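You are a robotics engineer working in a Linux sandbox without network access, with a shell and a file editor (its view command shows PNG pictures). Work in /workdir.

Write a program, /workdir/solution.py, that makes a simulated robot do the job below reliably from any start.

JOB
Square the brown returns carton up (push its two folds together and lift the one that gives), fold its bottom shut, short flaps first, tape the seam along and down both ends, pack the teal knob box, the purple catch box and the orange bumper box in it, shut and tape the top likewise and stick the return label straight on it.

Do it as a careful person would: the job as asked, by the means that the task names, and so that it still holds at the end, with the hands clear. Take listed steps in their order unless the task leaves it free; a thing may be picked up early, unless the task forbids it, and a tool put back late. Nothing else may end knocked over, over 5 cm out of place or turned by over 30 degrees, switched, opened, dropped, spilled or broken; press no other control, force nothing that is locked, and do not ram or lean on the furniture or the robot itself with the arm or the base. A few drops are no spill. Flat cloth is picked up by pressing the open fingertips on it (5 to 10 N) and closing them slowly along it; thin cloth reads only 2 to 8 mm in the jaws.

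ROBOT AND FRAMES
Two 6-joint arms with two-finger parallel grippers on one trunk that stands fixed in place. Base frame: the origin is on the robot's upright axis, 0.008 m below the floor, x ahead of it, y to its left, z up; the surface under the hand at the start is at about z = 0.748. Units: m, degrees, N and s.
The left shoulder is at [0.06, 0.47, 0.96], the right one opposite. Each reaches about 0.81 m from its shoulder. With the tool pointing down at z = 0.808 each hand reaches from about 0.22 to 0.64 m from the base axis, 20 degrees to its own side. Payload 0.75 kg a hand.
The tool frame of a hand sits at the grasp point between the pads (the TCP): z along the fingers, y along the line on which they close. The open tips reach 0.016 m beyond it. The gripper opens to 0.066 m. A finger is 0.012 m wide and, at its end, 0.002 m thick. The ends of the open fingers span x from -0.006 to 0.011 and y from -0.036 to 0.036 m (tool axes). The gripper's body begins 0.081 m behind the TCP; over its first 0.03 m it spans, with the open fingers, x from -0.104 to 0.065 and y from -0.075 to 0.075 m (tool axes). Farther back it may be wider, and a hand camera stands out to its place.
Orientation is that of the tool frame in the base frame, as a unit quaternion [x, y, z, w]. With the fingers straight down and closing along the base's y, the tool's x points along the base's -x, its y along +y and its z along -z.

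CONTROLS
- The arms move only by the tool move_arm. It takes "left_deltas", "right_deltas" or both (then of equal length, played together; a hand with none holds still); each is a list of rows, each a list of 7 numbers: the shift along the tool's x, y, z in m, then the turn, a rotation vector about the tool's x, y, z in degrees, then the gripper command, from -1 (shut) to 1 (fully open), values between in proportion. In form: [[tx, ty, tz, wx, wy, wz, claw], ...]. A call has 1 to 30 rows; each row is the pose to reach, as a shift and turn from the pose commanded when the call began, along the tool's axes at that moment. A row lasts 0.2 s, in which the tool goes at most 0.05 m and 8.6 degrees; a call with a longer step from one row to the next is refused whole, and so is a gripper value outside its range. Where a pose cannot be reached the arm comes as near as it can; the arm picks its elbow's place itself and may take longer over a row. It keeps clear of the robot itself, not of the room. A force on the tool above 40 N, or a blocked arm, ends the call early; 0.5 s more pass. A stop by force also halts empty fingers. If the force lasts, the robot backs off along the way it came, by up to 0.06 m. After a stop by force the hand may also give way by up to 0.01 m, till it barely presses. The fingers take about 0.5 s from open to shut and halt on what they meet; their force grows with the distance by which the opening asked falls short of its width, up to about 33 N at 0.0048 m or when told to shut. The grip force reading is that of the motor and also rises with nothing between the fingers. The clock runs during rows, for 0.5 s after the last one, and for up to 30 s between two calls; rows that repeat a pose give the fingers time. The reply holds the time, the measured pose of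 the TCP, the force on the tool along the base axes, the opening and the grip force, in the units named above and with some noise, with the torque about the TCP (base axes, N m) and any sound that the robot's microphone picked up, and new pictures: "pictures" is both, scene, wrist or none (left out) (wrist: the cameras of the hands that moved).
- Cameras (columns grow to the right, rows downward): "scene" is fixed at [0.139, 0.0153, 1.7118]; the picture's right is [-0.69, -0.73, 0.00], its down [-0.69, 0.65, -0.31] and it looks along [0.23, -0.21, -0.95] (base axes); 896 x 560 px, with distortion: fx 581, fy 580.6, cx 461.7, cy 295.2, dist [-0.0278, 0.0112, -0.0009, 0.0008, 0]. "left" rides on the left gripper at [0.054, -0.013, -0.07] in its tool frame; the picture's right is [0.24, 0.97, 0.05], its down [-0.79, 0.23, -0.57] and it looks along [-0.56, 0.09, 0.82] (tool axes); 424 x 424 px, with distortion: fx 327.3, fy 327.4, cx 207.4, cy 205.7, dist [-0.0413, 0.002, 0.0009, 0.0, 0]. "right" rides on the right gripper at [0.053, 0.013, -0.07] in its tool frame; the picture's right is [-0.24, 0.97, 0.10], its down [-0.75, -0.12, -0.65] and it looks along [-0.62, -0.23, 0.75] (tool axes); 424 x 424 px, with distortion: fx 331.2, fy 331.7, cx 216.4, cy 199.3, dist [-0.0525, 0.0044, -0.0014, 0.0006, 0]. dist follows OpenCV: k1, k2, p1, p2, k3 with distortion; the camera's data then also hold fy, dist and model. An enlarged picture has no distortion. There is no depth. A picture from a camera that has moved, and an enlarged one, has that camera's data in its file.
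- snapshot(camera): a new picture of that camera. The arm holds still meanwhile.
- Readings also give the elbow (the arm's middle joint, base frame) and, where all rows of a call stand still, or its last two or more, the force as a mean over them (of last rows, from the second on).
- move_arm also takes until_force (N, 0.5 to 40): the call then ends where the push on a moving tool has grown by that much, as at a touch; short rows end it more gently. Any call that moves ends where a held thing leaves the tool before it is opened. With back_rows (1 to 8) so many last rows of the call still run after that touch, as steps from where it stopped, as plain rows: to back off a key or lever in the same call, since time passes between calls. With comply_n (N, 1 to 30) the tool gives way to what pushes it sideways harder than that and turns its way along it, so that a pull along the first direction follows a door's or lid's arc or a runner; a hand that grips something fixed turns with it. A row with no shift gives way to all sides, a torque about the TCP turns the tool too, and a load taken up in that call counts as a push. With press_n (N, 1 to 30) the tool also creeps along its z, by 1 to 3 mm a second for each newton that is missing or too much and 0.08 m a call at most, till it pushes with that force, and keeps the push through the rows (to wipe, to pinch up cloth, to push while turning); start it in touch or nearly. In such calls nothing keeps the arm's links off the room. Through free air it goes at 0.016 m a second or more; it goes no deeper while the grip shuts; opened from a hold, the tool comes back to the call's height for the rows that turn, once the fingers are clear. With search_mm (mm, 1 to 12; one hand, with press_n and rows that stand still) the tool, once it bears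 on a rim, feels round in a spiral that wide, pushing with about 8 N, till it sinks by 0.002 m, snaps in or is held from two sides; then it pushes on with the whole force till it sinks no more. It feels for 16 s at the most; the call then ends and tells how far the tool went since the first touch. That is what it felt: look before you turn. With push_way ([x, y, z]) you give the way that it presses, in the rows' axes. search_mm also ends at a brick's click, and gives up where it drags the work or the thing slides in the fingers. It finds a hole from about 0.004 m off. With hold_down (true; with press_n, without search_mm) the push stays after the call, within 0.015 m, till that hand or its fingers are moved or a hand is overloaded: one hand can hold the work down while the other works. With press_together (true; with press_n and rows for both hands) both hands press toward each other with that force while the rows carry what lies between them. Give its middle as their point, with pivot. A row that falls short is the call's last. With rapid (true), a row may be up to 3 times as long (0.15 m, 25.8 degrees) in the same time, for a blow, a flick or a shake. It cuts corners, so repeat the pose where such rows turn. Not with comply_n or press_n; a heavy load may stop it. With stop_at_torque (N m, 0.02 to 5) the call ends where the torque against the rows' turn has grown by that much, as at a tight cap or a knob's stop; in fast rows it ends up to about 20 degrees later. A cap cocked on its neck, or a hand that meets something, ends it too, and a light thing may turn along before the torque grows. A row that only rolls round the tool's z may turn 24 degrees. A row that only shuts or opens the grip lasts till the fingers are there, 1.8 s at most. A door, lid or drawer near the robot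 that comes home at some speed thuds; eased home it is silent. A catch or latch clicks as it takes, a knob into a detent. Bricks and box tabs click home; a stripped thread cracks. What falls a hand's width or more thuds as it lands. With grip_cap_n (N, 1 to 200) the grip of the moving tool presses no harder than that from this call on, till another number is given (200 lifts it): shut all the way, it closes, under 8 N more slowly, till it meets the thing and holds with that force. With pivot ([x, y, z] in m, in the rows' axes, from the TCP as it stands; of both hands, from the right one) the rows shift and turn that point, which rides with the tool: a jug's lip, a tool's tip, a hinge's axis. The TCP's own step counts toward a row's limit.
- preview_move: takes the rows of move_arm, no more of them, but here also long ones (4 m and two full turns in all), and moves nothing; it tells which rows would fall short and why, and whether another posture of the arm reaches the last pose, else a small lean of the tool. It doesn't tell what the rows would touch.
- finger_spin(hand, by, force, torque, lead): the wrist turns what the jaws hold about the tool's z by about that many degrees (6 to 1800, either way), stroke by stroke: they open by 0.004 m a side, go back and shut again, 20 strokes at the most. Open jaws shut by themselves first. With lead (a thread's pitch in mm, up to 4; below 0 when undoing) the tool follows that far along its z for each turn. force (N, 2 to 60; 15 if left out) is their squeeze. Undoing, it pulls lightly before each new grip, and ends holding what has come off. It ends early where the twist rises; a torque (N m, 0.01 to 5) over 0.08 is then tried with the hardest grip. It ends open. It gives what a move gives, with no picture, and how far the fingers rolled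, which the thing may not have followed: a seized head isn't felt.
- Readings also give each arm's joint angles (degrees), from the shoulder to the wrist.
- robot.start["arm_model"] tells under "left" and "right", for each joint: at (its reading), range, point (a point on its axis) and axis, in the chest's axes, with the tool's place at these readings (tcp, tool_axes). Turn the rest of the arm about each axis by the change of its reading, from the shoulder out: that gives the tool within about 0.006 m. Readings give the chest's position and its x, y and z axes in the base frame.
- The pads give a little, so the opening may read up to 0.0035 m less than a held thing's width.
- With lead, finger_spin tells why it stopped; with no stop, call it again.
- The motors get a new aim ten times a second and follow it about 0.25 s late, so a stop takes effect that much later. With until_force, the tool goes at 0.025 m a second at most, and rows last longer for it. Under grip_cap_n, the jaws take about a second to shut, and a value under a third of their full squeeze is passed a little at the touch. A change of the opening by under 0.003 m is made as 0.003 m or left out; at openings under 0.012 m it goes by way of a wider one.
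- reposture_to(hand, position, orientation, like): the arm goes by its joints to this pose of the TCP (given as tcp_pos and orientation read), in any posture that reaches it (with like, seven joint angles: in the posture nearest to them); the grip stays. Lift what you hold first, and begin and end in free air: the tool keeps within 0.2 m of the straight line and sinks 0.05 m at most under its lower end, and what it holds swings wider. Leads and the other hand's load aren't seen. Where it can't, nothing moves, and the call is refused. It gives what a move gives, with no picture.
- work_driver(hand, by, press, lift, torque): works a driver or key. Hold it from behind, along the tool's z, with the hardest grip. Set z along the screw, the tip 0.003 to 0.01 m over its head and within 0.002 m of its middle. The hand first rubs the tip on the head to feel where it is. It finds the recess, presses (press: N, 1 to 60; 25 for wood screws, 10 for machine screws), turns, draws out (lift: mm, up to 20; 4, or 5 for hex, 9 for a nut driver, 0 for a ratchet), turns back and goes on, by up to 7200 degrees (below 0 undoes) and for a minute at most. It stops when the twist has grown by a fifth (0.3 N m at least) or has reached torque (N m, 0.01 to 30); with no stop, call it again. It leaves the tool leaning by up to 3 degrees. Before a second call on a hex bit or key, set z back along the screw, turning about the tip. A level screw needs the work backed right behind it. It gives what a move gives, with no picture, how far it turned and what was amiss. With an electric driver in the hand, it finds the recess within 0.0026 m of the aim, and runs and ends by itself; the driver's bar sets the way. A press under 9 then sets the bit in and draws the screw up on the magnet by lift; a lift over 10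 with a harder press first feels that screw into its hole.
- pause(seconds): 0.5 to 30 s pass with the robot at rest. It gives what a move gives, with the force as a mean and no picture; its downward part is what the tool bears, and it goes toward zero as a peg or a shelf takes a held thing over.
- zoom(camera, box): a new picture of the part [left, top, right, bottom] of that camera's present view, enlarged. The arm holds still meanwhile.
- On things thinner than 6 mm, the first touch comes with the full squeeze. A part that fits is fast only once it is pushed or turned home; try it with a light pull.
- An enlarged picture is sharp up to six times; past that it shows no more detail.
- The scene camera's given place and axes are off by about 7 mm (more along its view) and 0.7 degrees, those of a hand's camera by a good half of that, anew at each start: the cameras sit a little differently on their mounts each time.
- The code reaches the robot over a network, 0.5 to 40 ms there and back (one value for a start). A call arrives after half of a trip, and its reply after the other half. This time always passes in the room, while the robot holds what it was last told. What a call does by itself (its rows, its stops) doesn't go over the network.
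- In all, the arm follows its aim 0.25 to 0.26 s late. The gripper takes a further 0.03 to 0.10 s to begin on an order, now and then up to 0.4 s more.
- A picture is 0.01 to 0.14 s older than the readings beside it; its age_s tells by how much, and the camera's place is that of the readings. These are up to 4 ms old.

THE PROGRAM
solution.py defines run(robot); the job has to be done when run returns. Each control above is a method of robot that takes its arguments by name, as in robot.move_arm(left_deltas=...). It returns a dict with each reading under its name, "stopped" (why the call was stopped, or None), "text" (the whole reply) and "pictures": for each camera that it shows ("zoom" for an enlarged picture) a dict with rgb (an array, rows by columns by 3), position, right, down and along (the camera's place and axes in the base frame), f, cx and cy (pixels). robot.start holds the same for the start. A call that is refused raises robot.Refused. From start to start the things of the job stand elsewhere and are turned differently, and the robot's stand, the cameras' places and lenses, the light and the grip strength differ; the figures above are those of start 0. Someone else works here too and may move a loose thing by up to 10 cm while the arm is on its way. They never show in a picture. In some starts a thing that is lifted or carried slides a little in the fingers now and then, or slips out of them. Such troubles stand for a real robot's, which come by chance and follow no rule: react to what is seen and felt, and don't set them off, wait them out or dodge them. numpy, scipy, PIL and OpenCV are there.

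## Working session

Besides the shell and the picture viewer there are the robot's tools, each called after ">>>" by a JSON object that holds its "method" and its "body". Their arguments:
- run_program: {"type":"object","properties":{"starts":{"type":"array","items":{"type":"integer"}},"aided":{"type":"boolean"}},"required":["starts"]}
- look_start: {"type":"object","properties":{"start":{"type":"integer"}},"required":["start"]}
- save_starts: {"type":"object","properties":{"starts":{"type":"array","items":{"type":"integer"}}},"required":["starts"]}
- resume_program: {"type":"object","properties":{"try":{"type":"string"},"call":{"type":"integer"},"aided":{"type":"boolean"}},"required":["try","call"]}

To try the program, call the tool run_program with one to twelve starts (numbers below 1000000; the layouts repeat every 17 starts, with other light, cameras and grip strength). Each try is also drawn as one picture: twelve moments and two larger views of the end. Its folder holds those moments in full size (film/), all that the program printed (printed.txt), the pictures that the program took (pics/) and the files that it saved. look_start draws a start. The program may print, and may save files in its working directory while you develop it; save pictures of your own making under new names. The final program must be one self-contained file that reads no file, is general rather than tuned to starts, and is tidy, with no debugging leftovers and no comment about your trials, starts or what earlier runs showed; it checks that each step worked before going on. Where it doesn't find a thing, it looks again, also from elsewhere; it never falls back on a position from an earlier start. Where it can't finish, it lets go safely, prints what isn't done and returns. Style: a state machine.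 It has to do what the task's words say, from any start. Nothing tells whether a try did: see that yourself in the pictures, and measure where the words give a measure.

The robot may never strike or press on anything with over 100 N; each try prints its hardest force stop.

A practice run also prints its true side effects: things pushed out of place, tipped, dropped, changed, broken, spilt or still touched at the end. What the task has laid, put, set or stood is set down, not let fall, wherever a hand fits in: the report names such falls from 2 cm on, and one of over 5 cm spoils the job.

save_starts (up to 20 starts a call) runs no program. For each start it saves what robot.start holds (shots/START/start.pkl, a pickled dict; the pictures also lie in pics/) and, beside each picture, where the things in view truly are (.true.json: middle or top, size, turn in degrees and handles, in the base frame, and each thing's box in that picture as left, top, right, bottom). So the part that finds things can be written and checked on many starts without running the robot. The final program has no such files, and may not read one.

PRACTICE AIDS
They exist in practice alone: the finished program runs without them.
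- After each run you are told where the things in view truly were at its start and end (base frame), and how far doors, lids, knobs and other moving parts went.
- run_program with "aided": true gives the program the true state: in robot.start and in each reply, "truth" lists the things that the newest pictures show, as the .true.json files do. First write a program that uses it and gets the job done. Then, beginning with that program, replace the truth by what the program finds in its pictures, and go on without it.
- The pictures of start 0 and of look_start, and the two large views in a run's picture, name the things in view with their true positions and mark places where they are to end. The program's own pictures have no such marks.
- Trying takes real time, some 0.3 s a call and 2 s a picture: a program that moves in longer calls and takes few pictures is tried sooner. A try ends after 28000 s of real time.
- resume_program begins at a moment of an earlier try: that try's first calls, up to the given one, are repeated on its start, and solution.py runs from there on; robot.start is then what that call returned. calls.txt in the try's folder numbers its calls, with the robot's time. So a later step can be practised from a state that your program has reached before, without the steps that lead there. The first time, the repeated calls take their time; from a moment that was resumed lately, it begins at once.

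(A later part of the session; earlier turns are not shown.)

```bash
cd /workdir && cat src/p7_carton.py
```

```text
# ---------------------------------------------------------------- opening the carton

SHEET = Slab(HALF_WIDTH * X, np.eye(3), vec(HALF_WIDTH + HALF_LENGTH, HALF_HEIGHT + FLAP, 0.015))
LEFT_OF_SHEET = Slab(-HALF_LENGTH * X, np.eye(3), vec(0.046, HALF_HEIGHT + FLAP, 0.045))
FLAT_CORNER = 2
# Corner angles with the force between the folds; then with the push on the upper fold, along and down.
SQUEEZE = [(2, 3), (2, 18), (6, 18), (18, 14), (30, 11), (45, 8), (60, 6.5), (72, 6), (80, 6)]
OVERFOLD = [(82, 6, 17), (95, 4, 16), (105, 2.5, 12), (115, 2, 9), (125, 2, 7), (136, 2.5, 6)]
EASE_OFF = [(120, 2, 2), (105, 1.5, 1), (90, 0, 0), (78, 0, 0)]


def folds(params, corner):
    """The lying carton's low left fold and its right one, at a corner angle."""
    origin, axes = pose_of(params)
    low = origin + axes @ vec(-HALF_LENGTH, 0, BOARD)
    return low, low + 2 * axes @ vec(HALF_LENGTH + HALF_WIDTH * cos(corner), 0, HALF_WIDTH * sin(corner))


def slid(params, by):
    return np.r_[params[:2] + by[:2], params[2:]]


def squeeze_path(hand, params, start, offset, swing, pitch):
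    """Down beside a fold, then against it and along with it as the carton opens from a corner angle."""
    along, across = heading(params[2]), heading(params[2] + 90)
    reach = np.linalg.norm((folds(params, start)[1] - SHOULDER[RIGHT])[:2])
    path = []
    for corner, force in SQUEEZE:
        corner = max(corner, start)
        low, high = folds(params, corner)
        push = min(force, MOST_LAG * JOINT_STIFFNESS[0] / reach ** 2) * unit(high - low)
        if hand == LEFT:
            place = low + offset * across - (0.006 + BOARD * sin(corner)) * along - 0.0025 * Z
            path.append(Waypoint(place, aim(params[2] + swing, pitch, -90), SHUT, 0.35 * push * (1, 1, 0) - min(1.5 * force, 7) * Z))
        else:
            axes = aim(params[2] + 180 + swing, np.interp(corner, (10, 80), (pitch, 74)))
            path.append(Waypoint(high + offset * across + 0.003 * axes[:, 0], axes, -0.4, -push))
    beside = moved(path[0], 0.006 * along if hand == RIGHT else 0.003 * Z - 0.001 * along)
    return [moved(beside, 0.1 * Z), moved(beside, 0.03 * Z), beside] + path


def best_squeeze(mover, params, corner, ignore=()):
    """Paths for both hands with the flat carton at a place, and how easy they are."""
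    styles = {LEFT: itertools.product((0, -0.02, 0.02), (0, 15), (52, 57, 62, 45)),
              RIGHT: itertools.product((0, -0.02, 0.02), (0,), (62, 70, 78))}
    paths, eases = {}, {}
    for hand in HANDS:
        paths[hand], eases[hand] = easiest(
            (squeeze_path(hand, params, corner, *style) for style in styles[hand]),
            lambda path: mover.ease(hand, path[2::3], (FLAT, CARTON, TABLE, *ignore)))
    return paths, min(eases.values())


def opening_room(mover, params):
    """The space on the table that must be free of boxes for the carton to be opened at a place."""
    (paths, ease), (free_paths, free_ease) = (best_squeeze(mover, params, FLAT_CORNER, ignore) for ignore in ((), BOXES))
    hand = (paths if ease >= min(free_ease, 0.4) else free_paths)[LEFT][3]
    origin, axes = pose_of(params)
    balls = zip(*arm_balls(LEFT, inverse(LEFT, hand.place, hand.axes), SHUT))
    return ([placed(slab, origin, axes) for slab in (SHEET, LEFT_OF_SHEET)]
            + [Slab(centre, axes, np.full(3, radius)) for centre, radius in balls if centre[2] - radius < origin[2] + 0.05])


def place_to_open(bench):
    """The flat carton's parameters at the nearest place where both hands get at its folds."""
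    params = bench.things[FLAT].params

    def at(slab, by):
        return [placed(slab, *pose_of(slid(params, by)))]

    def slide_ease(by):
        rooms = [bench.room(at(SHEET, share * by), FIXTURES) for share in (0, 0.5, 1)]
        free = params[0] + by[0] > bench.edge + 0.09 and min(rooms) >= min(rooms[0], 0.006)
        return 1 if free or not by.any() else -9

    def pinch_ease(by):
        tube, standing = (Carton(posture, np.r_[slid(params, by)[:4], 90, 0, 0, 0, 0]) for posture in (LYING, BOTTOM_UP))
        return easiest(PINCH_STYLES[::3], lambda style: bench.mover.ease(
            style[0], pinch_path(tube, standing, *style[1:])[:4], (FLAT, *BOXES)))[1] + 0.3

    shifts = [length * heading(way) for length in (0.015, 0.03, 0.05, 0.07, 0.1, 0.13) for way in range(270, -90, -20)]
    return slid(params, easiest(
        [NOUGHT] + shifts, slide_ease, lambda by: bench.room(at(LEFT_OF_SHEET, by), FIXTURES) / 0.01 - 0.7,
        lambda by: best_squeeze(bench.mover, slid(params, by), FLAT_CORNER, BOXES)[1],
        lambda by: bench.box_ease(opening_room(bench.mover, slid(params, by))), pinch_ease)[0])


def drag_flat(bench, goal):
    """The open right fingertips press on the flat carton and slide it."""
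    flat = bench.things[FLAT]

    def drag_path(pitch):
        origin, axes = flat.pose
        by = pose_of(goal)[0] - origin
        place = origin + axes @ vec(HALF_WIDTH, 0, FOLD_HEIGHT + BOARD)
        down = Waypoint(place, aim(bearing(RIGHT, place), pitch), OPEN, -8 * Z)
        return [moved(down, 0.1 * Z), moved(down, 0.005 * Z), down, down._replace(force=3 * unit(by) - 8 * Z),
                Waypoint(place + by, down.axes, OPEN, 3 * unit(by) - 8 * Z), moved(down, by), moved(down, by + 0.06 * Z)]

    bench.mover.go(0.06, **bench.approach(FLAT, lambda: {RIGHT: easiest(
        map(drag_path, (80, 90, 100, 65)), lambda path: bench.mover.ease(RIGHT, path, (FLAT, TABLE)))[0]}))
    flat.params = goal
    bench.note(FLAT)


def pop_open(bench, higher):
    """Pushes the two folds together and lifts the right one until the carton stands nearly square.

    The right fingertips must meet their fold at just its height, or by so much `higher`.
    """
    mover = bench.mover
    name = CARTON if CARTON in bench.things else FLAT

    def plan():
        params = bench.things[name].params
        return best_squeeze(mover, params, params[4] if name == CARTON else FLAT_CORNER)[0]

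    def go(speed, part):
        mover.go(speed, **{hand: path[part] for hand, path in paths.items()})
        TRACE(mover, bench, True)
        return mover.closing_in()

    paths = bench.approach(name, plan)
    bench.rivals = [Carton(LYING, np.r_[bench.things[name].params[:4], 88, 0, 0, 0, 0])]
    height = paths[RIGHT][3].place[2] + higher
    for _ in range(4):
        go(0.07, slice(1, 3))
        go(0.02, slice(3, 4))
        miss = mover.true_pose(RIGHT)[0][2] - height
        LOG("  miss", miss)
        if abs(miss) < 0.0008:
            break
        paths[RIGHT][2:5] = [waypoint._replace(place=waypoint.place - 0.8 * miss * Z) for waypoint in paths[RIGHT][2:5]]
        go(0.04, slice(2, 3))
    inward = unit(paths[RIGHT][4].force)
    slack = (mover.error(RIGHT) @ inward) * inward
    paths[RIGHT][4:6] = [waypoint._replace(place=waypoint.place + slack) for waypoint in paths[RIGHT][4:6]]
    squeezed = go(0.04, slice(4, 5))
    require(squeezed < 0.02, "a finger has slipped over its fold")
    go(0.006, slice(5, 6))
    require(-0.005 < go(0.03, slice(6, 8)) - squeezed < 0.02, "the carton has not opened")
    bench.note(CARTON, bench.rivals.pop())
    go(0.05, slice(8, None))


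def overfold(bench):
    """With the right fingers in the upper fold, bends the creases on so far that they spring back to square."""
    mover = bench.mover
    carton, start = bench.things[CARTON], mover.arms[RIGHT].waypoint

    def held(corner, push, down):
        by = folds(carton.params, corner)[1] - folds(carton.params, SQUEEZE[-1][0])[1]
        return Waypoint(start.place + by, start.axes, start.claw, -push * carton.along - down * Z)

    mover.go(right=[held(*OVERFOLD[0])])
    mover.go(left=[moved(mover.arms[LEFT].waypoint, up * Z - back * carton.along)
                   for up, back in ((0.01, 0.004), (0.07, 0.03), (0.15, 0.14))])
    TRACE(mover, bench, True)
    for step in OVERFOLD[1:]:
        mover.go(0.05, right=[held(*step)])
        TRACE(mover, bench, step[0] in (105, 136))
    mover.wait(20)
    mover.go(0.05, right=[held(*step) for step in EASE_OFF])
    mover.shift(right=0.05 * Z + 0.02 * carton.along)
    bench.look(CARTON, step_back=True, corners=range(20, 110, 5))


# ---------------------------------------------------------------- carrying and turning it

SLIDE_FORCE, CLAMP_FORCE, CLAMP_OPENING = 6, 10, 0.056
WALL_STYLES = {LEFT: [(azimuth, pitch, sense) for pitch in (50, 30, 15) for azimuth in (-60, -85, -40) for sense in (1, -1)],
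               RIGHT: [(azimuth, pitch, sense) for pitch in (35, 45, 25, 60) for azimuth in (90, 115) for sense in (1, -1)]}
PINCH_STYLES = [(hand, slant, sense, on_way) for hand, slants in ((RIGHT, (15, 25, 0, 40, 52)), (LEFT, (-55, -40)))
                for slant in slants for sense in (-1, 1) for on_way in (0.5, 1, 0)]
SWING_OUT = 0.035  # how far the foot of a carton that is stood up may hang out to its left side


def pinch_path(carton, goal, slant, sense, on_way, side=LEFT_SIDE):
    """The way of a hand that takes the carton by a long flap, lifts it, swings it up if it lies, and sets it down."""
    hinge, axes = carton.hinge(side)
    fingers = carton.axes @ vec(-sin(slant), 0, -cos(slant))
    hand, dipped = (frame(fingers - dip * Z, sense * axes[:, 0]) for dip in (0, 0.3 * (carton.posture == LYING)))
    pinch = hinge + (FLAP - 0.022) * axes[:, 2] - hand @ PAD_MIDDLE
    stations = [(0, carton.centre[2] + 0.055, 0), (on_way / 2, goal.centre[2] + 0.03, 0.05)]
    stations += [(on_way, goal.centre[2] + 0.05, share) for share in (0.1, 0.3, 0.5, 0.7, 0.9)]
    stations += [(1, goal.centre[2] + up, share) for up, share in ((0.045, 0.92), (0.008, 0.95), (0, 1))]
    path = [Waypoint(pinch - back * dipped[:, 2] + up * Z, dipped, 0.2)
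            for back, up in ((0.034 / cos(slant), 0.04), (0.034 / cos(slant), -0.004), (0, 0.002))]
    for way, height, share in stations:
        centre, yaw = carton.toward(goal, way, height)
        turned = turn(2, yaw - carton.yaw) @ to_matrix(share * (goal.posture - carton.posture) * carton.along)
        path.append(Waypoint(centre + turned @ (pinch - carton.centre), turned @ hand, SHUT))
    return path + [moved(path[-1], 0.036 * Z)._replace(claw=0.2)]


def best_pinch(mover, carton, goal, ignore=()):
    sides = [LEFT_SIDE] if carton.posture == LYING else [side for side in LONG_FLAPS if carton.flaps[side] < UNFOLDED]
    (hand, path), ease = easiest(((hand, pinch_path(carton, goal, *style, side)) for hand, *style in PINCH_STYLES for side in sides),
                                 lambda way: mover.ease(*way, (FLAT, CARTON, *ignore)))
    return {hand: path}, ease


def standing_ease(bench, carton):
    """Rates a place for the carton by its distance from the table's edge, the robot and what must stay where it is."""
    back = carton.centre - abs(carton.axes[0]) @ carton.footprint(0).half * X
    return min((carton.centre[0] - bench.edge - 0.08) / 0.04, (back - SHOULDER_PLATE.centre - SHOULDER_PLATE.half)[0] / 0.02,
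               bench.room([carton.footprint()], FIXTURES) / 0.02)


def nearest_stand(bench, near, posture, yaws, room, *eases):
    """The carton standing at a free place, as near to another (x, y, yaw) as the work there allows.

    For a place, `yaws` gives the ways to turn it, `room` the slabs that the work takes up and `eases` how easy it is.
    """
    grid = itertools.product(np.arange(0.3, 0.56, 0.015), np.arange(-0.29, -0.05, 0.015))
    spots = [near] + [vec(x, y, yaw) for x, y in grid for yaw in yaws(vec(x, y, 0))]
    spots.sort(key=lambda spot: np.linalg.norm((spot - near) / (1, 1, 500)))
    stand, rating = easiest((Carton(posture, vec(*spot, bench.table, 90, 0, 0, 0, 0)) for spot in spots),
                            functools.partial(standing_ease, bench), lambda carton: bench.box_ease(room(carton)), *eases)
    LOG("spot", stand.params[:3], rating)
    require(rating > 0, "there is no good place for the carton")
    return stand


def next_stand(bench, goal):
    """The goal if one hand can carry the carton there, else a place on the way."""
    def ease(carton, stand):
        swung = stand.with_params(slid(stand.params, SWING_OUT * stand.across * (carton.posture == LYING)))
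        return min(best_pinch(bench.mover, carton, stand, BOXES)[1], bench.room([swung.footprint()], FIXTURES) / 0.02)

    carton = bench.things[CARTON]
    LOG("pinch", ease(carton, goal))
    if ease(carton, goal) > (0.45 if carton.posture == LYING else 0.1):
        return goal
    return nearest_stand(bench, goal.params[:3], goal.posture, lambda _: (-50, -80), lambda stand: [stand.footprint()],
                         functools.partial(ease, carton), lambda stand: ease(stand, goal) + 0.4)


def carry_by_flap(bench, goal):
    """Stands the open carton at a place with one hand; between two, the bare tube would fold up."""
    mover = bench.mover
    (hand, path), = bench.approach(CARTON, lambda: best_pinch(mover, bench.things[CARTON], goal)[0]).items()
    mover.go(0.07, **{hand: path[1:3]})
    mover.grip(hand, SHUT, grip_cap_n=200)
    bench.rivals = [goal.with_params(np.r_[goal.params[:5], bench.things[CARTON].flaps])]
    bench.lift(hand, Cargo(CARTON, BOARD, 0, NO_BALLS), 0.05)
    mover.go(0.1, **{hand: path[3:-1]})
    mover.check_hold(hand)
    mover.grip(hand, path[-1].claw)
    mover.arms[hand].cargo = EMPTY
    bench.note(CARTON, bench.rivals[0])
    mover.go(**{hand: path[-1:]})
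    bench.look(CARTON, step_back=True)
    bench.rivals = []


def fingers_on(point, inward, wish, sense):
    """The pose of shut fingers on a face, leaning from `inward` toward the direction wished for.

    Their tips hold best with the whole edge on the face, so they lean about that edge.
    """
    edge = unit(np.cross(inward, wish))
    along = to_matrix(45 * edge) @ inward
    axes = frame(along, sense * np.cross(along, edge))
    return point - axes @ PAD_MIDDLE, axes


def on_wall(side, centre, yaw, force, azimuth, pitch, sense):
    inward = -heading(yaw + 90 * side)
    depth = END_FACE if side in SHORT_FLAPS else HALF_WIDTH + BOARD
    return Waypoint(*fingers_on(centre - (depth + 0.002) * inward, inward, aim(azimuth, pitch)[:, 2], sense), SHUT, force * inward)


def in_and_out(path):
    """A path on which a hand bears on a wall, with the way up to the wall and away from it."""
    first, last = (moved(waypoint, -0.02 * unit(waypoint.force)) for waypoint in (path[0], path[-1]))
    return [moved(first, 0.07 * Z - 0.02 * unit(path[0].force)), first, moved(path[0], NOUGHT), *path,
            moved(path[-1], NOUGHT), moved(last, 0.01 * Z), moved(last, 0.06 * Z - 0.01 * unit(path[-1].force))]


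def sliding_path(hand, style, carton, goal, walls):
    """The way of a hand that bears on its wall while the carton is slid over the table."""
    return in_and_out([on_wall(walls[hand], *carton.toward(goal, share, carton.centre[2]), SLIDE_FORCE, *style)
                       for share in (0, 0.5, 1)])


def turning_path(hand, style, carton):
    """The way of a hand that bears on an end wall while the carton is lifted, turned over and set down.

    The shut right fingers are a pivot. The open left ones drive the roll; they hold only when about square to the wall.
    """
    foot = carton.params[[0, 1, 3]]
    stations = [(carton.centre[2] - foot[2], 0, 0, force) for force in (3, 7, CLAMP_FORCE)]
    stations += [(0.175, share, 0, CLAMP_FORCE) for share in np.linspace(0, 1, 9)]
    stations += [(HALF_HEIGHT + up, 1, dip, CLAMP_FORCE) for up, dip in ((0.047, 0), (0.004, 20))]
    path = []
    for height, share, dip, force in stations:
        if hand == RIGHT:
            path.append(on_wall(FAR_END, foot + height * Z, carton.yaw, force, *style))
        else:
            axes = aim(carton.yaw, dip, 180 * share - 90)
            point = foot + height * Z - (END_FACE + 0.002) * carton.along + CLAMP_OPENING / 2 * (Z + aim(carton.yaw, dip)[:, 0])
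            path.append(Waypoint(point - axes @ PAD_MIDDLE, axes, claw_for(CLAMP_OPENING), force * carton.along))
    return in_and_out(path)


def best_pair(mover, way, *details, ignore=()):
    """Paths of a kind for both hands on opposite walls, and how easy they are."""
    paths, eases = {}, {}
    for hand in HANDS:
        styles = WALL_STYLES[hand][:1] if hand == LEFT and way is turning_path else WALL_STYLES[hand]
        paths[hand], eases[hand] = easiest((way(hand, style, *details) for style in styles),
                                           lambda path: mover.ease(hand, path, (FLAT, CARTON, *ignore)))
    return paths, min(eases.values())


def best_slide(mover, carton, goal, ignore=()):
    """Paths for both hands on the end walls or, failing that, on the long ones; and how easy they are."""
    return easiest((best_pair(mover, sliding_path, carton, goal, dict(zip(HANDS, walls)), ignore=ignore)
                    for walls in ((NEAR_END, FAR_END), (LEFT_SIDE, RIGHT_SIDE))), lambda pair: pair[1] + 0.3)[0]


def next_stage(mover, carton, goal, ignore=()):
    """The goal if one slide takes the carton there, else a place on the way; and how easy the slides are."""
    return easiest((carton.part_way(goal, share) for share in (1, 0.7, 0.4, 0.2)),
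                   lambda stage: 3 * best_slide(mover, carton, stage, ignore)[1],
                   lambda stage: 3 * best_slide(mover, stage, goal, ignore)[1])


def sliding_room(carton, goal):
    """The space on the table that the carton sweeps when it is slid."""
    return [carton.part_way(goal, share).footprint() for share in (0.5, 1)]


def turning_room(carton):
    """The space on the table that the carton and the hands take up when it is turned over."""
    return [carton.footprint(), Slab(carton.top(-0.065), carton.axes, vec(END_FACE + 0.11, 0.035, 0.2))]


def turning_spot(bench, carton):
    """The carton at the nearest place to which both hands can slide it and where they can turn it over."""
    return nearest_stand(bench, carton.params[:3], BOTTOM_UP, lambda _: (-55, -67, -80),
                         lambda spot: sliding_room(carton, spot) + turning_room(spot),
                         lambda spot: best_pair(bench.mover, turning_path, spot, ignore=BOXES)[1],
                         lambda spot: next_stage(bench.mover, carton, spot, BOXES)[1] / 2.5)


def carry_between(bench, paths, checks):
    """Takes the carton between the hands to its last rival, making sure of the hold after some numbers of waypoints."""
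    mover = bench.mover

    def go(speed, start, end=None):
        mover.go(speed, **{hand: path[start:end] for hand, path in paths.items()})

    go(0.08, 1, 2)
    go(0.04, 2, 4)
    for hand in HANDS:
        mover.arms[hand].cargo = Cargo(CARTON, mover.opening(hand), 0, NO_BALLS)
    for start, end in zip((4, *checks), checks):
        if mover.closing_in() <= 0.02:
            go(0.07, start, end)
            TRACE(mover, bench, True)
    for hand in HANDS:
        mover.arms[hand].cargo = EMPTY
    require(mover.closing_in() <= 0.02, "the carton has slipped out of the hands")
    bench.note(CARTON, bench.rivals[-1])
    go(0.06, -3)
    bench.look(CARTON, step_back=True)
    bench.rivals = []


def slide(bench, goal):
    """Takes the carton between both hands and slides it to a place, or as far toward it as they reach."""
    stage, _ = next_stage(bench.mover, bench.things[CARTON], goal)
    paths = bench.approach(CARTON, lambda: best_slide(bench.mover, bench.things[CARTON], stage)[0])
    bench.rivals = [stage]
    carry_between(bench, paths, (5, 6))


def turn_over(bench):
    """Takes the carton between both hands and sets it down the other way up."""
    paths = bench.approach(CARTON, lambda: best_pair(bench.mover, turning_path, bench.things[CARTON])[0])
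    place = bench.things[CARTON].params[:4]
    bench.rivals = [Carton(LYING, np.r_[place, [90] * 5], taped=True), Carton(UPRIGHT, np.r_[place, 90, 0, 0, 0, 0])]
    carry_between(bench, paths, (6, 7, 11, 15, 17))


# ---------------------------------------------------------------- folding its flaps

UNFOLDED, HALF_FOLDED, FOLDED = 10, 38, 83  # least angles at which a flap rests once it is bent, folded and creased


def fold_path(carton, side, tilt, roll):
    """The shut fingertips press on a flap's edge, draw it inward along its arc and let it rise again.

    Fingers that must be tilted outward to reach the edge are set upright on the way.
    """
    hinge, axes = carton.hinge(side)
    out, start = axes[:, 0], min(carton.flaps[side], 60)

    def on_edge(angle):
        hand = aim(azimuth_of(out), 90 - np.interp(angle, (0, 50), (tilt, min(tilt, 0))), roll)
        tip = hinge + axes @ turn(1, -angle) @ vec(BOARD / 2, 0, FLAP) + np.interp(angle, (35, 80), (0, 0.003)) * out
        force = -np.interp(angle, (20, 60), (11, 4.2)) * Z - np.interp(angle - start, (0, 10, 35), (0, 2.5, 0)) * out
        return Waypoint(tip - hand @ PAD_MIDDLE, hand, SHUT, force)

    path = [on_edge(angle) for angle in np.linspace(start, 98 if side in SHORT_FLAPS else 95, 10)]
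    return [moved(path[0], 0.025 * Z), moved(path[0], 0.005 * Z), *path,
            *(moved(on_edge(angle), up * Z) for angle, up in ((70, 0), (50, 0.002), (45, 0.035)))]


def crease_path(carton, side, lean):
    """The open fingers go down astride an end wall, along its flap's arc, and pinch the flap against it."""
    hinge, axes = carton.hinge(side)
    out = axes[:, 0]
    hand = frame(0.27 * out + lean * carton.across - Z, -carton.along)
    middle = hinge - 0.014 * out + 0.025 * carton.across
    return [Waypoint(middle + height * Z + outward * out, hand, claw) for height, outward, claw in
            ((0.1, 0.016, OPEN), (0.046, 0.016, OPEN), (0.026, 0.005, OPEN), (0.005, 0.001, OPEN), (-0.02, 0, OPEN),
             (-0.03, 0, 0.4), (-0.038, 0.003, 0.1))]


def best_fold(mover, carton, side):
    paths = (fold_path(carton, side, tilt, roll) for tilt in (0, -6, 6, -12, 10, 14, 18, 22) for roll in (180, 0))
    return easiest(paths, lambda path: mover.ease(RIGHT, path[::2], (FLAT, CARTON)) + 0.15)


def fold_flap(bench, side):
    mover = bench.mover
    path = bench.approach(CARTON, lambda: {RIGHT: best_fold(mover, bench.things[CARTON], side)[0]})[RIGHT]
    mover.go(0.05, 2, right=path[:2])
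    LOG("  hover", mover.error(RIGHT), path[0].axes[2, 2])
    path = [waypoint._replace(place=waypoint.place - 0.8 * mover.error(RIGHT)) for waypoint in path]
    mover.go(0.05, 2, right=path[1:3])
    TRACE(mover, bench, True, bench.things[CARTON].top())
    require(mover.error(RIGHT)[2] > -0.007 or bench.things[CARTON].flaps[side] > 5, "the fingers have missed a flap's edge")
    for part in (path[3:6], path[6:12], path[12:]):
        mover.go(0.05, 2, right=part)
        TRACE(mover, bench, True, bench.things[CARTON].top())
    bench.note(CARTON, bench.things[CARTON].with_flaps([side], 48))
    require(bench.look(CARTON, step_back=True, flaps=[side]).flaps[side] >= HALF_FOLDED, "a flap has sprung back")


def crease_flap(bench, side):
    mover = bench.mover
    path = bench.approach(CARTON, lambda: {RIGHT: easiest(
        (crease_path(bench.things[CARTON], side, lean) for lean in (0.2, 0.35)),
        lambda path: mover.ease(RIGHT, path, [CARTON]))[0]})[RIGHT]
    mover.go(0.05, 0, right=path)
    with contextlib.suppress(Setback):  # the robot takes the flap's giving way for a lost hold
        mover.grip(RIGHT, -0.35, 4)
    mover.wait(1.5)
    TRACE(mover, bench, True, path[0].place)
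    mover.grip(RIGHT, path[-2].claw, 1)
    mover.go(0.05, right=path[-2::-1])
    bench.note(CARTON, bench.things[CARTON].with_flaps([side], 92))
    require(bench.look(CARTON, step_back=True, flaps=[side]).flaps[side] >= FOLDED, "a short flap has sprung back")
```

```bash
cd /workdir && cat src/p2_motion.py
```

```text
# ---------------------------------------------------------------- motion

ROW_TIME = 0.2
JOINT_STEP = vec(5, 4.5, 6, 10, 8, 10)  # degrees per row through free air
SAFE_GAP = 0.03
MOST_LAG = 0.045  # a hand that trails its command by much more counts as blocked
NOUGHT = np.zeros(3)
OPEN, SHUT = 1.0, -1.0

# Where a hand's fingertips are to be, how it is turned, its claw, the force that it exerts and,
# where that matters, the sign of its wrist's bend.
Waypoint = namedtuple("Waypoint", "place axes claw force bend", defaults=[NOUGHT, 0])

# What a hand holds: its name, width and weight and, in the hand's axes, its covering balls, its centre
# of mass, the point with which it presses and a direction that must not come to point downward.
Cargo = namedtuple("Cargo", "name width weight balls centre nose upside", defaults=[NOUGHT] * 3)
EMPTY = Cargo(None, 0, 0, NO_BALLS)


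def require(condition, trouble):
    if not condition:
        raise Setback(trouble)


def moved(waypoint, by):
    """The waypoint shifted and relieved of its force."""
    return Waypoint(waypoint.place + by, waypoint.axes, waypoint.claw)


def line(start, end, count):
    """Evenly spaced waypoints after `start` and up to `end`."""
    shares = np.arange(1, count + 1)[:, None] / count
    turns = start.axes @ to_matrix(shares * to_vector(start.axes.T @ end.axes))
    return [Waypoint(start.place + share * (end.place - start.place), axes, end.claw,
                     start.force + share * (end.force - start.force)) for share, axes in zip(shares, turns)]


def rows_needed(start, end, speed):
    return math.ceil(max(np.linalg.norm(end.place - start.place) / (speed * ROW_TIME),
                         np.linalg.norm(end.force - start.force) / 2, angle_between(start.axes, end.axes) / 6, 1))


def rows_apart(q, other_q):
    return np.linalg.norm((q - other_q) / JOINT_STEP, axis=-1)


def joint_line(start, end):
    return np.linspace(start, end, int(2 * rows_apart(start, end)) + 2)


def claw_for(opening):
    return min(opening / 0.033 - 1, OPEN)


class Arm:
    """One arm: its calibration, what it was last told and what it holds."""

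    def __init__(self, hand):
        self.hand = hand
        self.offset = np.zeros(6)  # true joint angles less the read ones
        self.mount = np.zeros(6)  # shift and turn of its camera from the stated place
        self.sense = np.zeros(6)  # the way each joint last moved
        self.claw, self.force = OPEN, NOUGHT
        self.cargo = EMPTY
        self.q = None  # true joint angles that it is meant to have
        self.sent = None  # TCP pose that the robot holds as its command

    @property
    def pose(self):
        return forward(self.hand, self.q)

    @property
    def waypoint(self):
        return Waypoint(*self.pose, self.claw, self.force)

    def nose(self, q):
        place, axes = forward(self.hand, q)
        return place + axes @ self.cargo.nose

    def margin(self, q):
        """Degrees left to the nearest joint limit."""
        read = q - self.offset
        return np.minimum(read - JOINT_LOW, JOINT_HIGH - read).min(-1)

    def follow(self, q, path):
        """The joint angles at each of some closely spaced waypoints, going on from q."""
        return [q := nearest(inverse(self.hand, waypoint.place, waypoint.axes), q) for waypoint in path]

    def postures(self, path):
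        """The joint angles at each waypoint, with the wrist bent the way that suits the whole path."""
        q = [inverse(self.hand, path[0].place, path[0].axes)]
        for start, end in zip(path, path[1:]):
            q += self.follow(q[-1], [end])
            if abs(q[-1][3] - q[-2][3]) > 30 or q[-1][4] * q[-2][4] < 0:
                q[-1] = self.follow(q[-2], line(start, end, rows_needed(start, end, 0.07)))[-1]
        q = np.array(q)
        other = other_wrist(q[0]) + (q - q[0]) * (1, 1, 1, 1, -1, 1)
        if path[0].bend:
            return q if path[0].bend > 0 else other
        return max(q, other, key=lambda way: min(self.margin(way).min(), 30) - abs(way[0] - self.q).sum() / 60)

    def ready_for(self, path):
        """Whether the arm is at the start of a path, with its wrist bent the right way."""
        place, axes = self.pose
        return (np.linalg.norm(path[0].place - place) < 0.02 and angle_between(path[0].axes, axes) < 12
                and abs(self.postures(path)[0] - self.q).max() < 90)

    def balls(self, q=None, claw=None):
        return arm_balls(self.hand, self.q if q is None else q,
                         self.claw if claw is None else claw, self.cargo.balls)

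    def strained(self):
        """The joint angles to aim at, so that the soft joints bear the cargo and exert the force."""
        place, axes = self.pose
        return (self.q + deflection(self.hand, self.q, place + axes @ self.cargo.centre, self.cargo.weight * Z)
                + deflection(self.hand, self.q, self.nose(self.q), self.force))

    def rows(self, steps):
        """Rows for move_arm that bring the arm truly to each (q, claw, force) in turn."""
        origin, origin_axes = self.sent
        rows = []
        for step in steps:
            before = self.strained()
            self.q, self.claw, self.force = step
            self.sense = np.clip(self.sense + (self.strained() - before) / 0.3, -1, 1)
            place, axes = forward(self.hand, self.strained() + friction_lead(self.q, self.sense) - self.offset)
            last, last_axes = self.sent
            place, axes = self.sent = (last + limited(place - TIPS_PAST_TCP * axes[:, 2] - last, 0.049),
                                       last_axes @ to_matrix(limited(to_vector(last_axes.T @ axes), 8.5)))
            rows.append([float(v) for v in (*(place - origin) @ origin_axes, *to_vector(origin_axes.T @ axes), self.claw)])
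        return rows


class Mover:
    """Moves both arms, along straight lines or on planned paths round the known obstacles."""

    def __init__(self, robot):
        self.robot = robot
        self.reading = robot.start
        self.arms = {hand: Arm(hand) for hand in HANDS}
        self.obstacles = {"shoulder plate": [SHOULDER_PLATE]}
        self.sounds = []

    def read_pose(self, hand):
        axes = Rotation.from_quat(self.reading[hand + "_orientation"]).as_matrix()
        return vec(*self.reading[hand + "_tcp_pos"]), axes

    def read_joints(self, hand):
        place, axes = self.read_pose(hand)
        return nearest(inverse(hand, place + TIPS_PAST_TCP * axes[:, 2], axes),
                       MIRROR[hand] * np.delete(self.reading[hand + "_joint angles"], 2))

    def true_joints(self, hand):
        return self.read_joints(hand) + self.arms[hand].offset

    def true_pose(self, hand):
        return forward(hand, self.true_joints(hand))

    def error(self, hand):
        """How far the fingertips, or the nose of what they hold, are from where they are meant to be."""
        arm = self.arms[hand]
        return arm.nose(self.true_joints(hand)) - arm.nose(arm.q)

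    def closing_in(self):
        """How much nearer to each other the hands are than their waypoints."""
        return (self.error(LEFT) - self.error(RIGHT)) @ unit(self.arms[RIGHT].pose[0] - self.arms[LEFT].pose[0])

    def opening(self, hand):
        return self.reading[hand + "_gripper_width"]

    def empty(self, hands):
        return [hand for hand in hands if self.arms[hand].cargo is EMPTY]

    def holding(self, hand):
        width = self.arms[hand].cargo.width
        return width - min(0.006, 0.7 * width) <= self.opening(hand) < max(width + 0.006, 0.02)

    def check_hold(self, hand):
        require(self.holding(hand), f"the {self.arms[hand].cargo.name} is not in the fingers")

    def adopt(self, hand):
        """Takes the measured pose as the commanded one, as the robot does after a stop."""
        arm = self.arms[hand]
        arm.sent, arm.q = self.read_pose(hand), self.true_joints(hand)
        arm.sense, arm.force = np.zeros(6), NOUGHT

    def anchor(self, hand):
        """Commands the present pose outright, so that later rows have a known origin."""
        for _ in range(4):
            self.adopt(hand)
            try:
                self.reading = self.robot.reposture_to(
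                    hand=hand, position=list(self.reading[hand + "_tcp_pos"]),
                    orientation=list(self.reading[hand + "_orientation"]), like=list(self.reading[hand + "_joint angles"]))
                return
            except self.robot.Refused:  # the hand is too near the robot's body
                away = (0.008 * (X + Z) @ self.read_pose(hand)[1]).tolist()
                self.reading = self.robot.move_arm(**{hand + "_deltas": [[*away, 0, 0, 0, self.arms[hand].claw]] * 2})

    def play(self, steps, hold=1, tries=3, **options):
        """Plays a list of (q, claw, force) for each hand named, one row apiece."""
        length = max(map(len, steps.values())) + hold
        steps = {hand: s + s[-1:] * (length - len(s)) for hand, s in steps.items()}
        for first in range(0, length, 30):
            rows = {hand + "_deltas": self.arms[hand].rows(s[first:first + 30]) for hand, s in steps.items()}
            self.reading = self.robot.move_arm(**rows, **options)
            self.sounds += str(self.reading.get("heard") or "").replace(",", " ").split()
            if self.reading["stopped"]:
                for hand in steps:
                    self.adopt(hand)
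                raise Setback(f"the move was stopped: {self.reading['stopped']}")
            if short := re.search(r"out of reach.*?row (\d+)", self.reading["text"]):
                return self.play_on({hand: s[min(first + int(short[1]), length - 1):] for hand, s in steps.items()}, tries - 1)
        for hand in steps:
            self.arms[hand].q = nearest(self.arms[hand].q, self.true_joints(hand))

    def play_on(self, steps, tries):
        """Takes up the steps that were left when a row fell short."""
        for hand in steps:
            self.anchor(hand)
        if tries and all(rows_apart(self.arms[hand].q, s[0][0]) < 8 for hand, s in steps.items()):
            self.play({hand: [(q, *s[0][1:]) for q in joint_line(self.arms[hand].q, s[0][0])] + s
                       for hand, s in steps.items()}, 0, tries)
        else:
            require(all(np.linalg.norm(forward(hand, s[-1][0])[0] - self.arms[hand].pose[0]) < 0.012
                        for hand, s in steps.items()), "a move fell short")

    def go(self, speed=0.12, hold=1, **paths):
        """Takes each hand named along straight lines through its waypoints, in step."""
        lines = {hand: [self.arms[hand].waypoint] for hand in paths}
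        for ends in zip(*paths.values()):
            count = max(rows_needed(lines[hand][-1], end, speed) for hand, end in zip(paths, ends))
            for hand, end in zip(paths, ends):
                lines[hand] += line(lines[hand][-1], end, count)
        joints = {hand: np.array(self.arms[hand].follow(self.arms[hand].q, lines[hand])) for hand in paths}
        splits = np.ceil(np.max([abs(np.diff(q, axis=0)).max(1) for q in joints.values()], axis=0) / 10 + 1e-6)
        steps = {}
        for hand, q in joints.items():
            margins = self.arms[hand].margin(q)
            if margins.min() < min(margins[0] - 0.5, 0):
                LOG("reach", hand, q[margins.argmin()], margins.argmin(), len(q))
                raise Setback(f"a move is beyond the {hand} arm's reach")
            steps[hand] = [(part, waypoint.claw, waypoint.force)
                           for start, end, waypoint, split in zip(q, q[1:], lines[hand][1:], splits)
                           for part in np.linspace(start, end, int(split) + 1)[1:]]
        self.play(steps, hold)

    def shift(self, speed=0.12, hold=1, **shifts):
        self.go(speed, hold, **{hand: [moved(self.arms[hand].waypoint, by)] for hand, by in shifts.items()})

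    def let_down(self, hands):
        """Lowers hands until what they hold rests on something."""
        for _ in range(30):
            starts = {hand: self.arms[hand].waypoint for hand in hands}
            self.go(0.06, **{hand: [start._replace(place=start.place - 0.01 * Z)] for hand, start in starts.items()})
            if np.mean([self.error(hand)[2] for hand in hands]) > 0.007:
                break
        for hand in hands:
            self.arms[hand].cargo = EMPTY

    def change_wrist(self, hand, path):
        """Goes to the start of a path through the straight wrist, the cargo's nose taking the shortest way."""
        arm = self.arms[hand]
        route = joint_line(arm.q, arm.postures(path)[0])
        for q, target in zip(route, np.linspace(arm.nose(route[0]), arm.nose(route[-1]), len(route))):
            q[:3] = least_squares(lambda upper: arm.nose(np.r_[upper, q[3:]]) - target, q[:3]).x
        self.play({hand: [(q, arm.claw, NOUGHT) for q in route]})

    def grip(self, hand, claw, hold=3, **options):
        self.play({hand: [(self.arms[hand].q, claw, self.arms[hand].force)]}, hold, **options)

    def wait(self, seconds):
        self.reading = self.robot.pause(seconds=seconds)

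    def clearance(self, hand, q, claw=None, ignore=(), other_q=None):
        """Least gap to the obstacles, and to the other arm unless "arm" is to be ignored."""
        centres, radii = self.arms[hand].balls(q, claw)
        gaps = [(distance_to(slab, centres) - radii).min(-1)
                for name, slabs in self.obstacles.items() if name not in ignore for slab in slabs]
        column = Slab(SHOULDER[hand] - 0.06 * Z, np.eye(3), vec(0.06, 0.06, 0.1))
        gaps.append((distance_to(column, centres) - radii)[..., :-12].min(-1))
        if "arm" not in ignore:
            others, other_radii = self.arms[LEFT if hand == RIGHT else RIGHT].balls(other_q)
            apart = np.linalg.norm(centres[..., None, :] - others[..., None, :, :], axis=-1)
            gaps.append((apart - radii[:, None] - other_radii).min((-1, -2)))
        return np.min(gaps, axis=0)

    def ease(self, hand, path, ignore=()):
        """How easily a hand passes through waypoints: 1 with ample room, below 0 not at all."""
        q = self.arms[hand].postures(path)
        gaps = self.clearance(hand, q, max(waypoint.claw for waypoint in path), ("arm", *ignore))
        return min((self.arms[hand].margin(q).min() - 1) / 8, (q[:, 2].min() - 48) / 12,
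                   0.45 + abs(q[:, 4]).min() / 50, gaps.min() / 0.015, 1)

    def plan(self, hand, goal, claw, other_q):
        """Joint angles, row by row, of a free route: random trees grown from both ends, then pulled taut."""
        arm = self.arms[hand]
        ends = np.array([arm.q, goal])
        end_gaps = self.clearance(hand, ends, claw, other_q=other_q) - 0.004
        random = np.random.default_rng(0)

        def reached(start, end):
            way = joint_line(start, end)
            wanted = np.minimum((end_gaps + 0.004 * rows_apart(way[:, None], ends)).min(1), SAFE_GAP)
            free = self.clearance(hand, way, claw, other_q=other_q) > wanted
            free &= (forward(hand, way)[1] @ arm.cargo.upside)[:, 2] > -0.2
            return end if free.all() else way[max(free.argmin() - 2, 0)]

        def extend(tree, target):
            route = min(tree, key=lambda route: rows_apart(route[-1], target))
            tree.append(route + [reached(route[-1], target)])
            return tree[-1][-1]

        trees, target = ([[arm.q]], [[goal]]), goal
        for attempt in range(1, 500):
            meeting = extend(trees[1 - attempt % 2], target)
            if extend(trees[attempt % 2], meeting) is meeting:
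                break
            spread = min(1 + attempt / 8, 7)
            target = arm.q + np.clip(random.uniform(-0.3, 1.3), 0, 1) * (goal - arm.q)
            target += random.normal(size=6) * random.uniform(0, spread) * JOINT_STEP
            target[1] -= random.uniform(0, 8 * spread)
            target = target.clip(JOINT_LOW + 8, JOINT_HIGH - 8)
        else:
            raise Setback(f"there is no free path for the {hand} arm")
        corners = trees[0][-1] + trees[1][-1][-2::-1]
        route = np.vstack([joint_line(a, b) for a, b in zip(corners, corners[1:])])
        for _ in range(60 * (attempt > 1)):
            first, last = np.sort(random.integers(-4, len(route) + 4, 2)).clip(0, len(route) - 1)
            if (reached(route[first], route[last]) == route[last]).all():
                route = np.vstack([route[:first], joint_line(route[first], route[last]), route[last + 1:]])
        return self.paced(hand, route)

    @staticmethod
    def paced(hand, q):
        """Spreads rows over a path in joint space, easing in and out."""
        places, axes = forward(hand, q)
        effort = np.max([np.linalg.norm(np.diff(places, axis=0), axis=1) / 0.036,
                         [angle_between(a, b) / 6.5 for a, b in zip(axes, axes[1:])],
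                         abs(np.diff(q, axis=0) / JOINT_STEP).max(1)], axis=0)
        done = np.r_[0, np.cumsum(effort + 1e-9)]
        pace = np.r_[0.4, np.ones(math.ceil(done[-1]) - 1), 0.5, 0.2]
        marks = np.cumsum(pace) / pace.sum() * done[-1]
        return np.column_stack([np.interp(marks, done, joint) for joint in q.T])

    def travel(self, hold=1, **paths):
        """Takes each hand named to the start of its path on a free route; both at once where that is safe."""
        routes = {}
        for hand, path in paths.items():
            arm = self.arms[hand]
            goal = arm.postures(path)[0]
            if arm.margin(goal) < 0:
                LOG("reach", hand, goal)
                raise Setback(f"a place is beyond the {hand} arm's reach")
            other_q = next(iter(routes.values()))[-1] if routes else None
            routes[hand] = self.plan(hand, goal, max(path[0].claw, arm.claw), other_q)
        steps = {hand: [(q, paths[hand][0].claw, NOUGHT) for q in route] for hand, route in routes.items()}
        if len(routes) == 2:
            rows = np.arange(max(map(len, routes.values())))
            left, right = (routes[hand].take(rows, axis=0, mode="clip") for hand in HANDS)
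            gaps = self.clearance(LEFT, left, ignore=self.obstacles, other_q=right)
            if gaps.min() < min(SAFE_GAP, gaps[0], gaps[-1]):
                first = next(iter(paths))
                self.play({first: steps.pop(first)}, 0)
        if steps:
            self.play(steps, hold)
```

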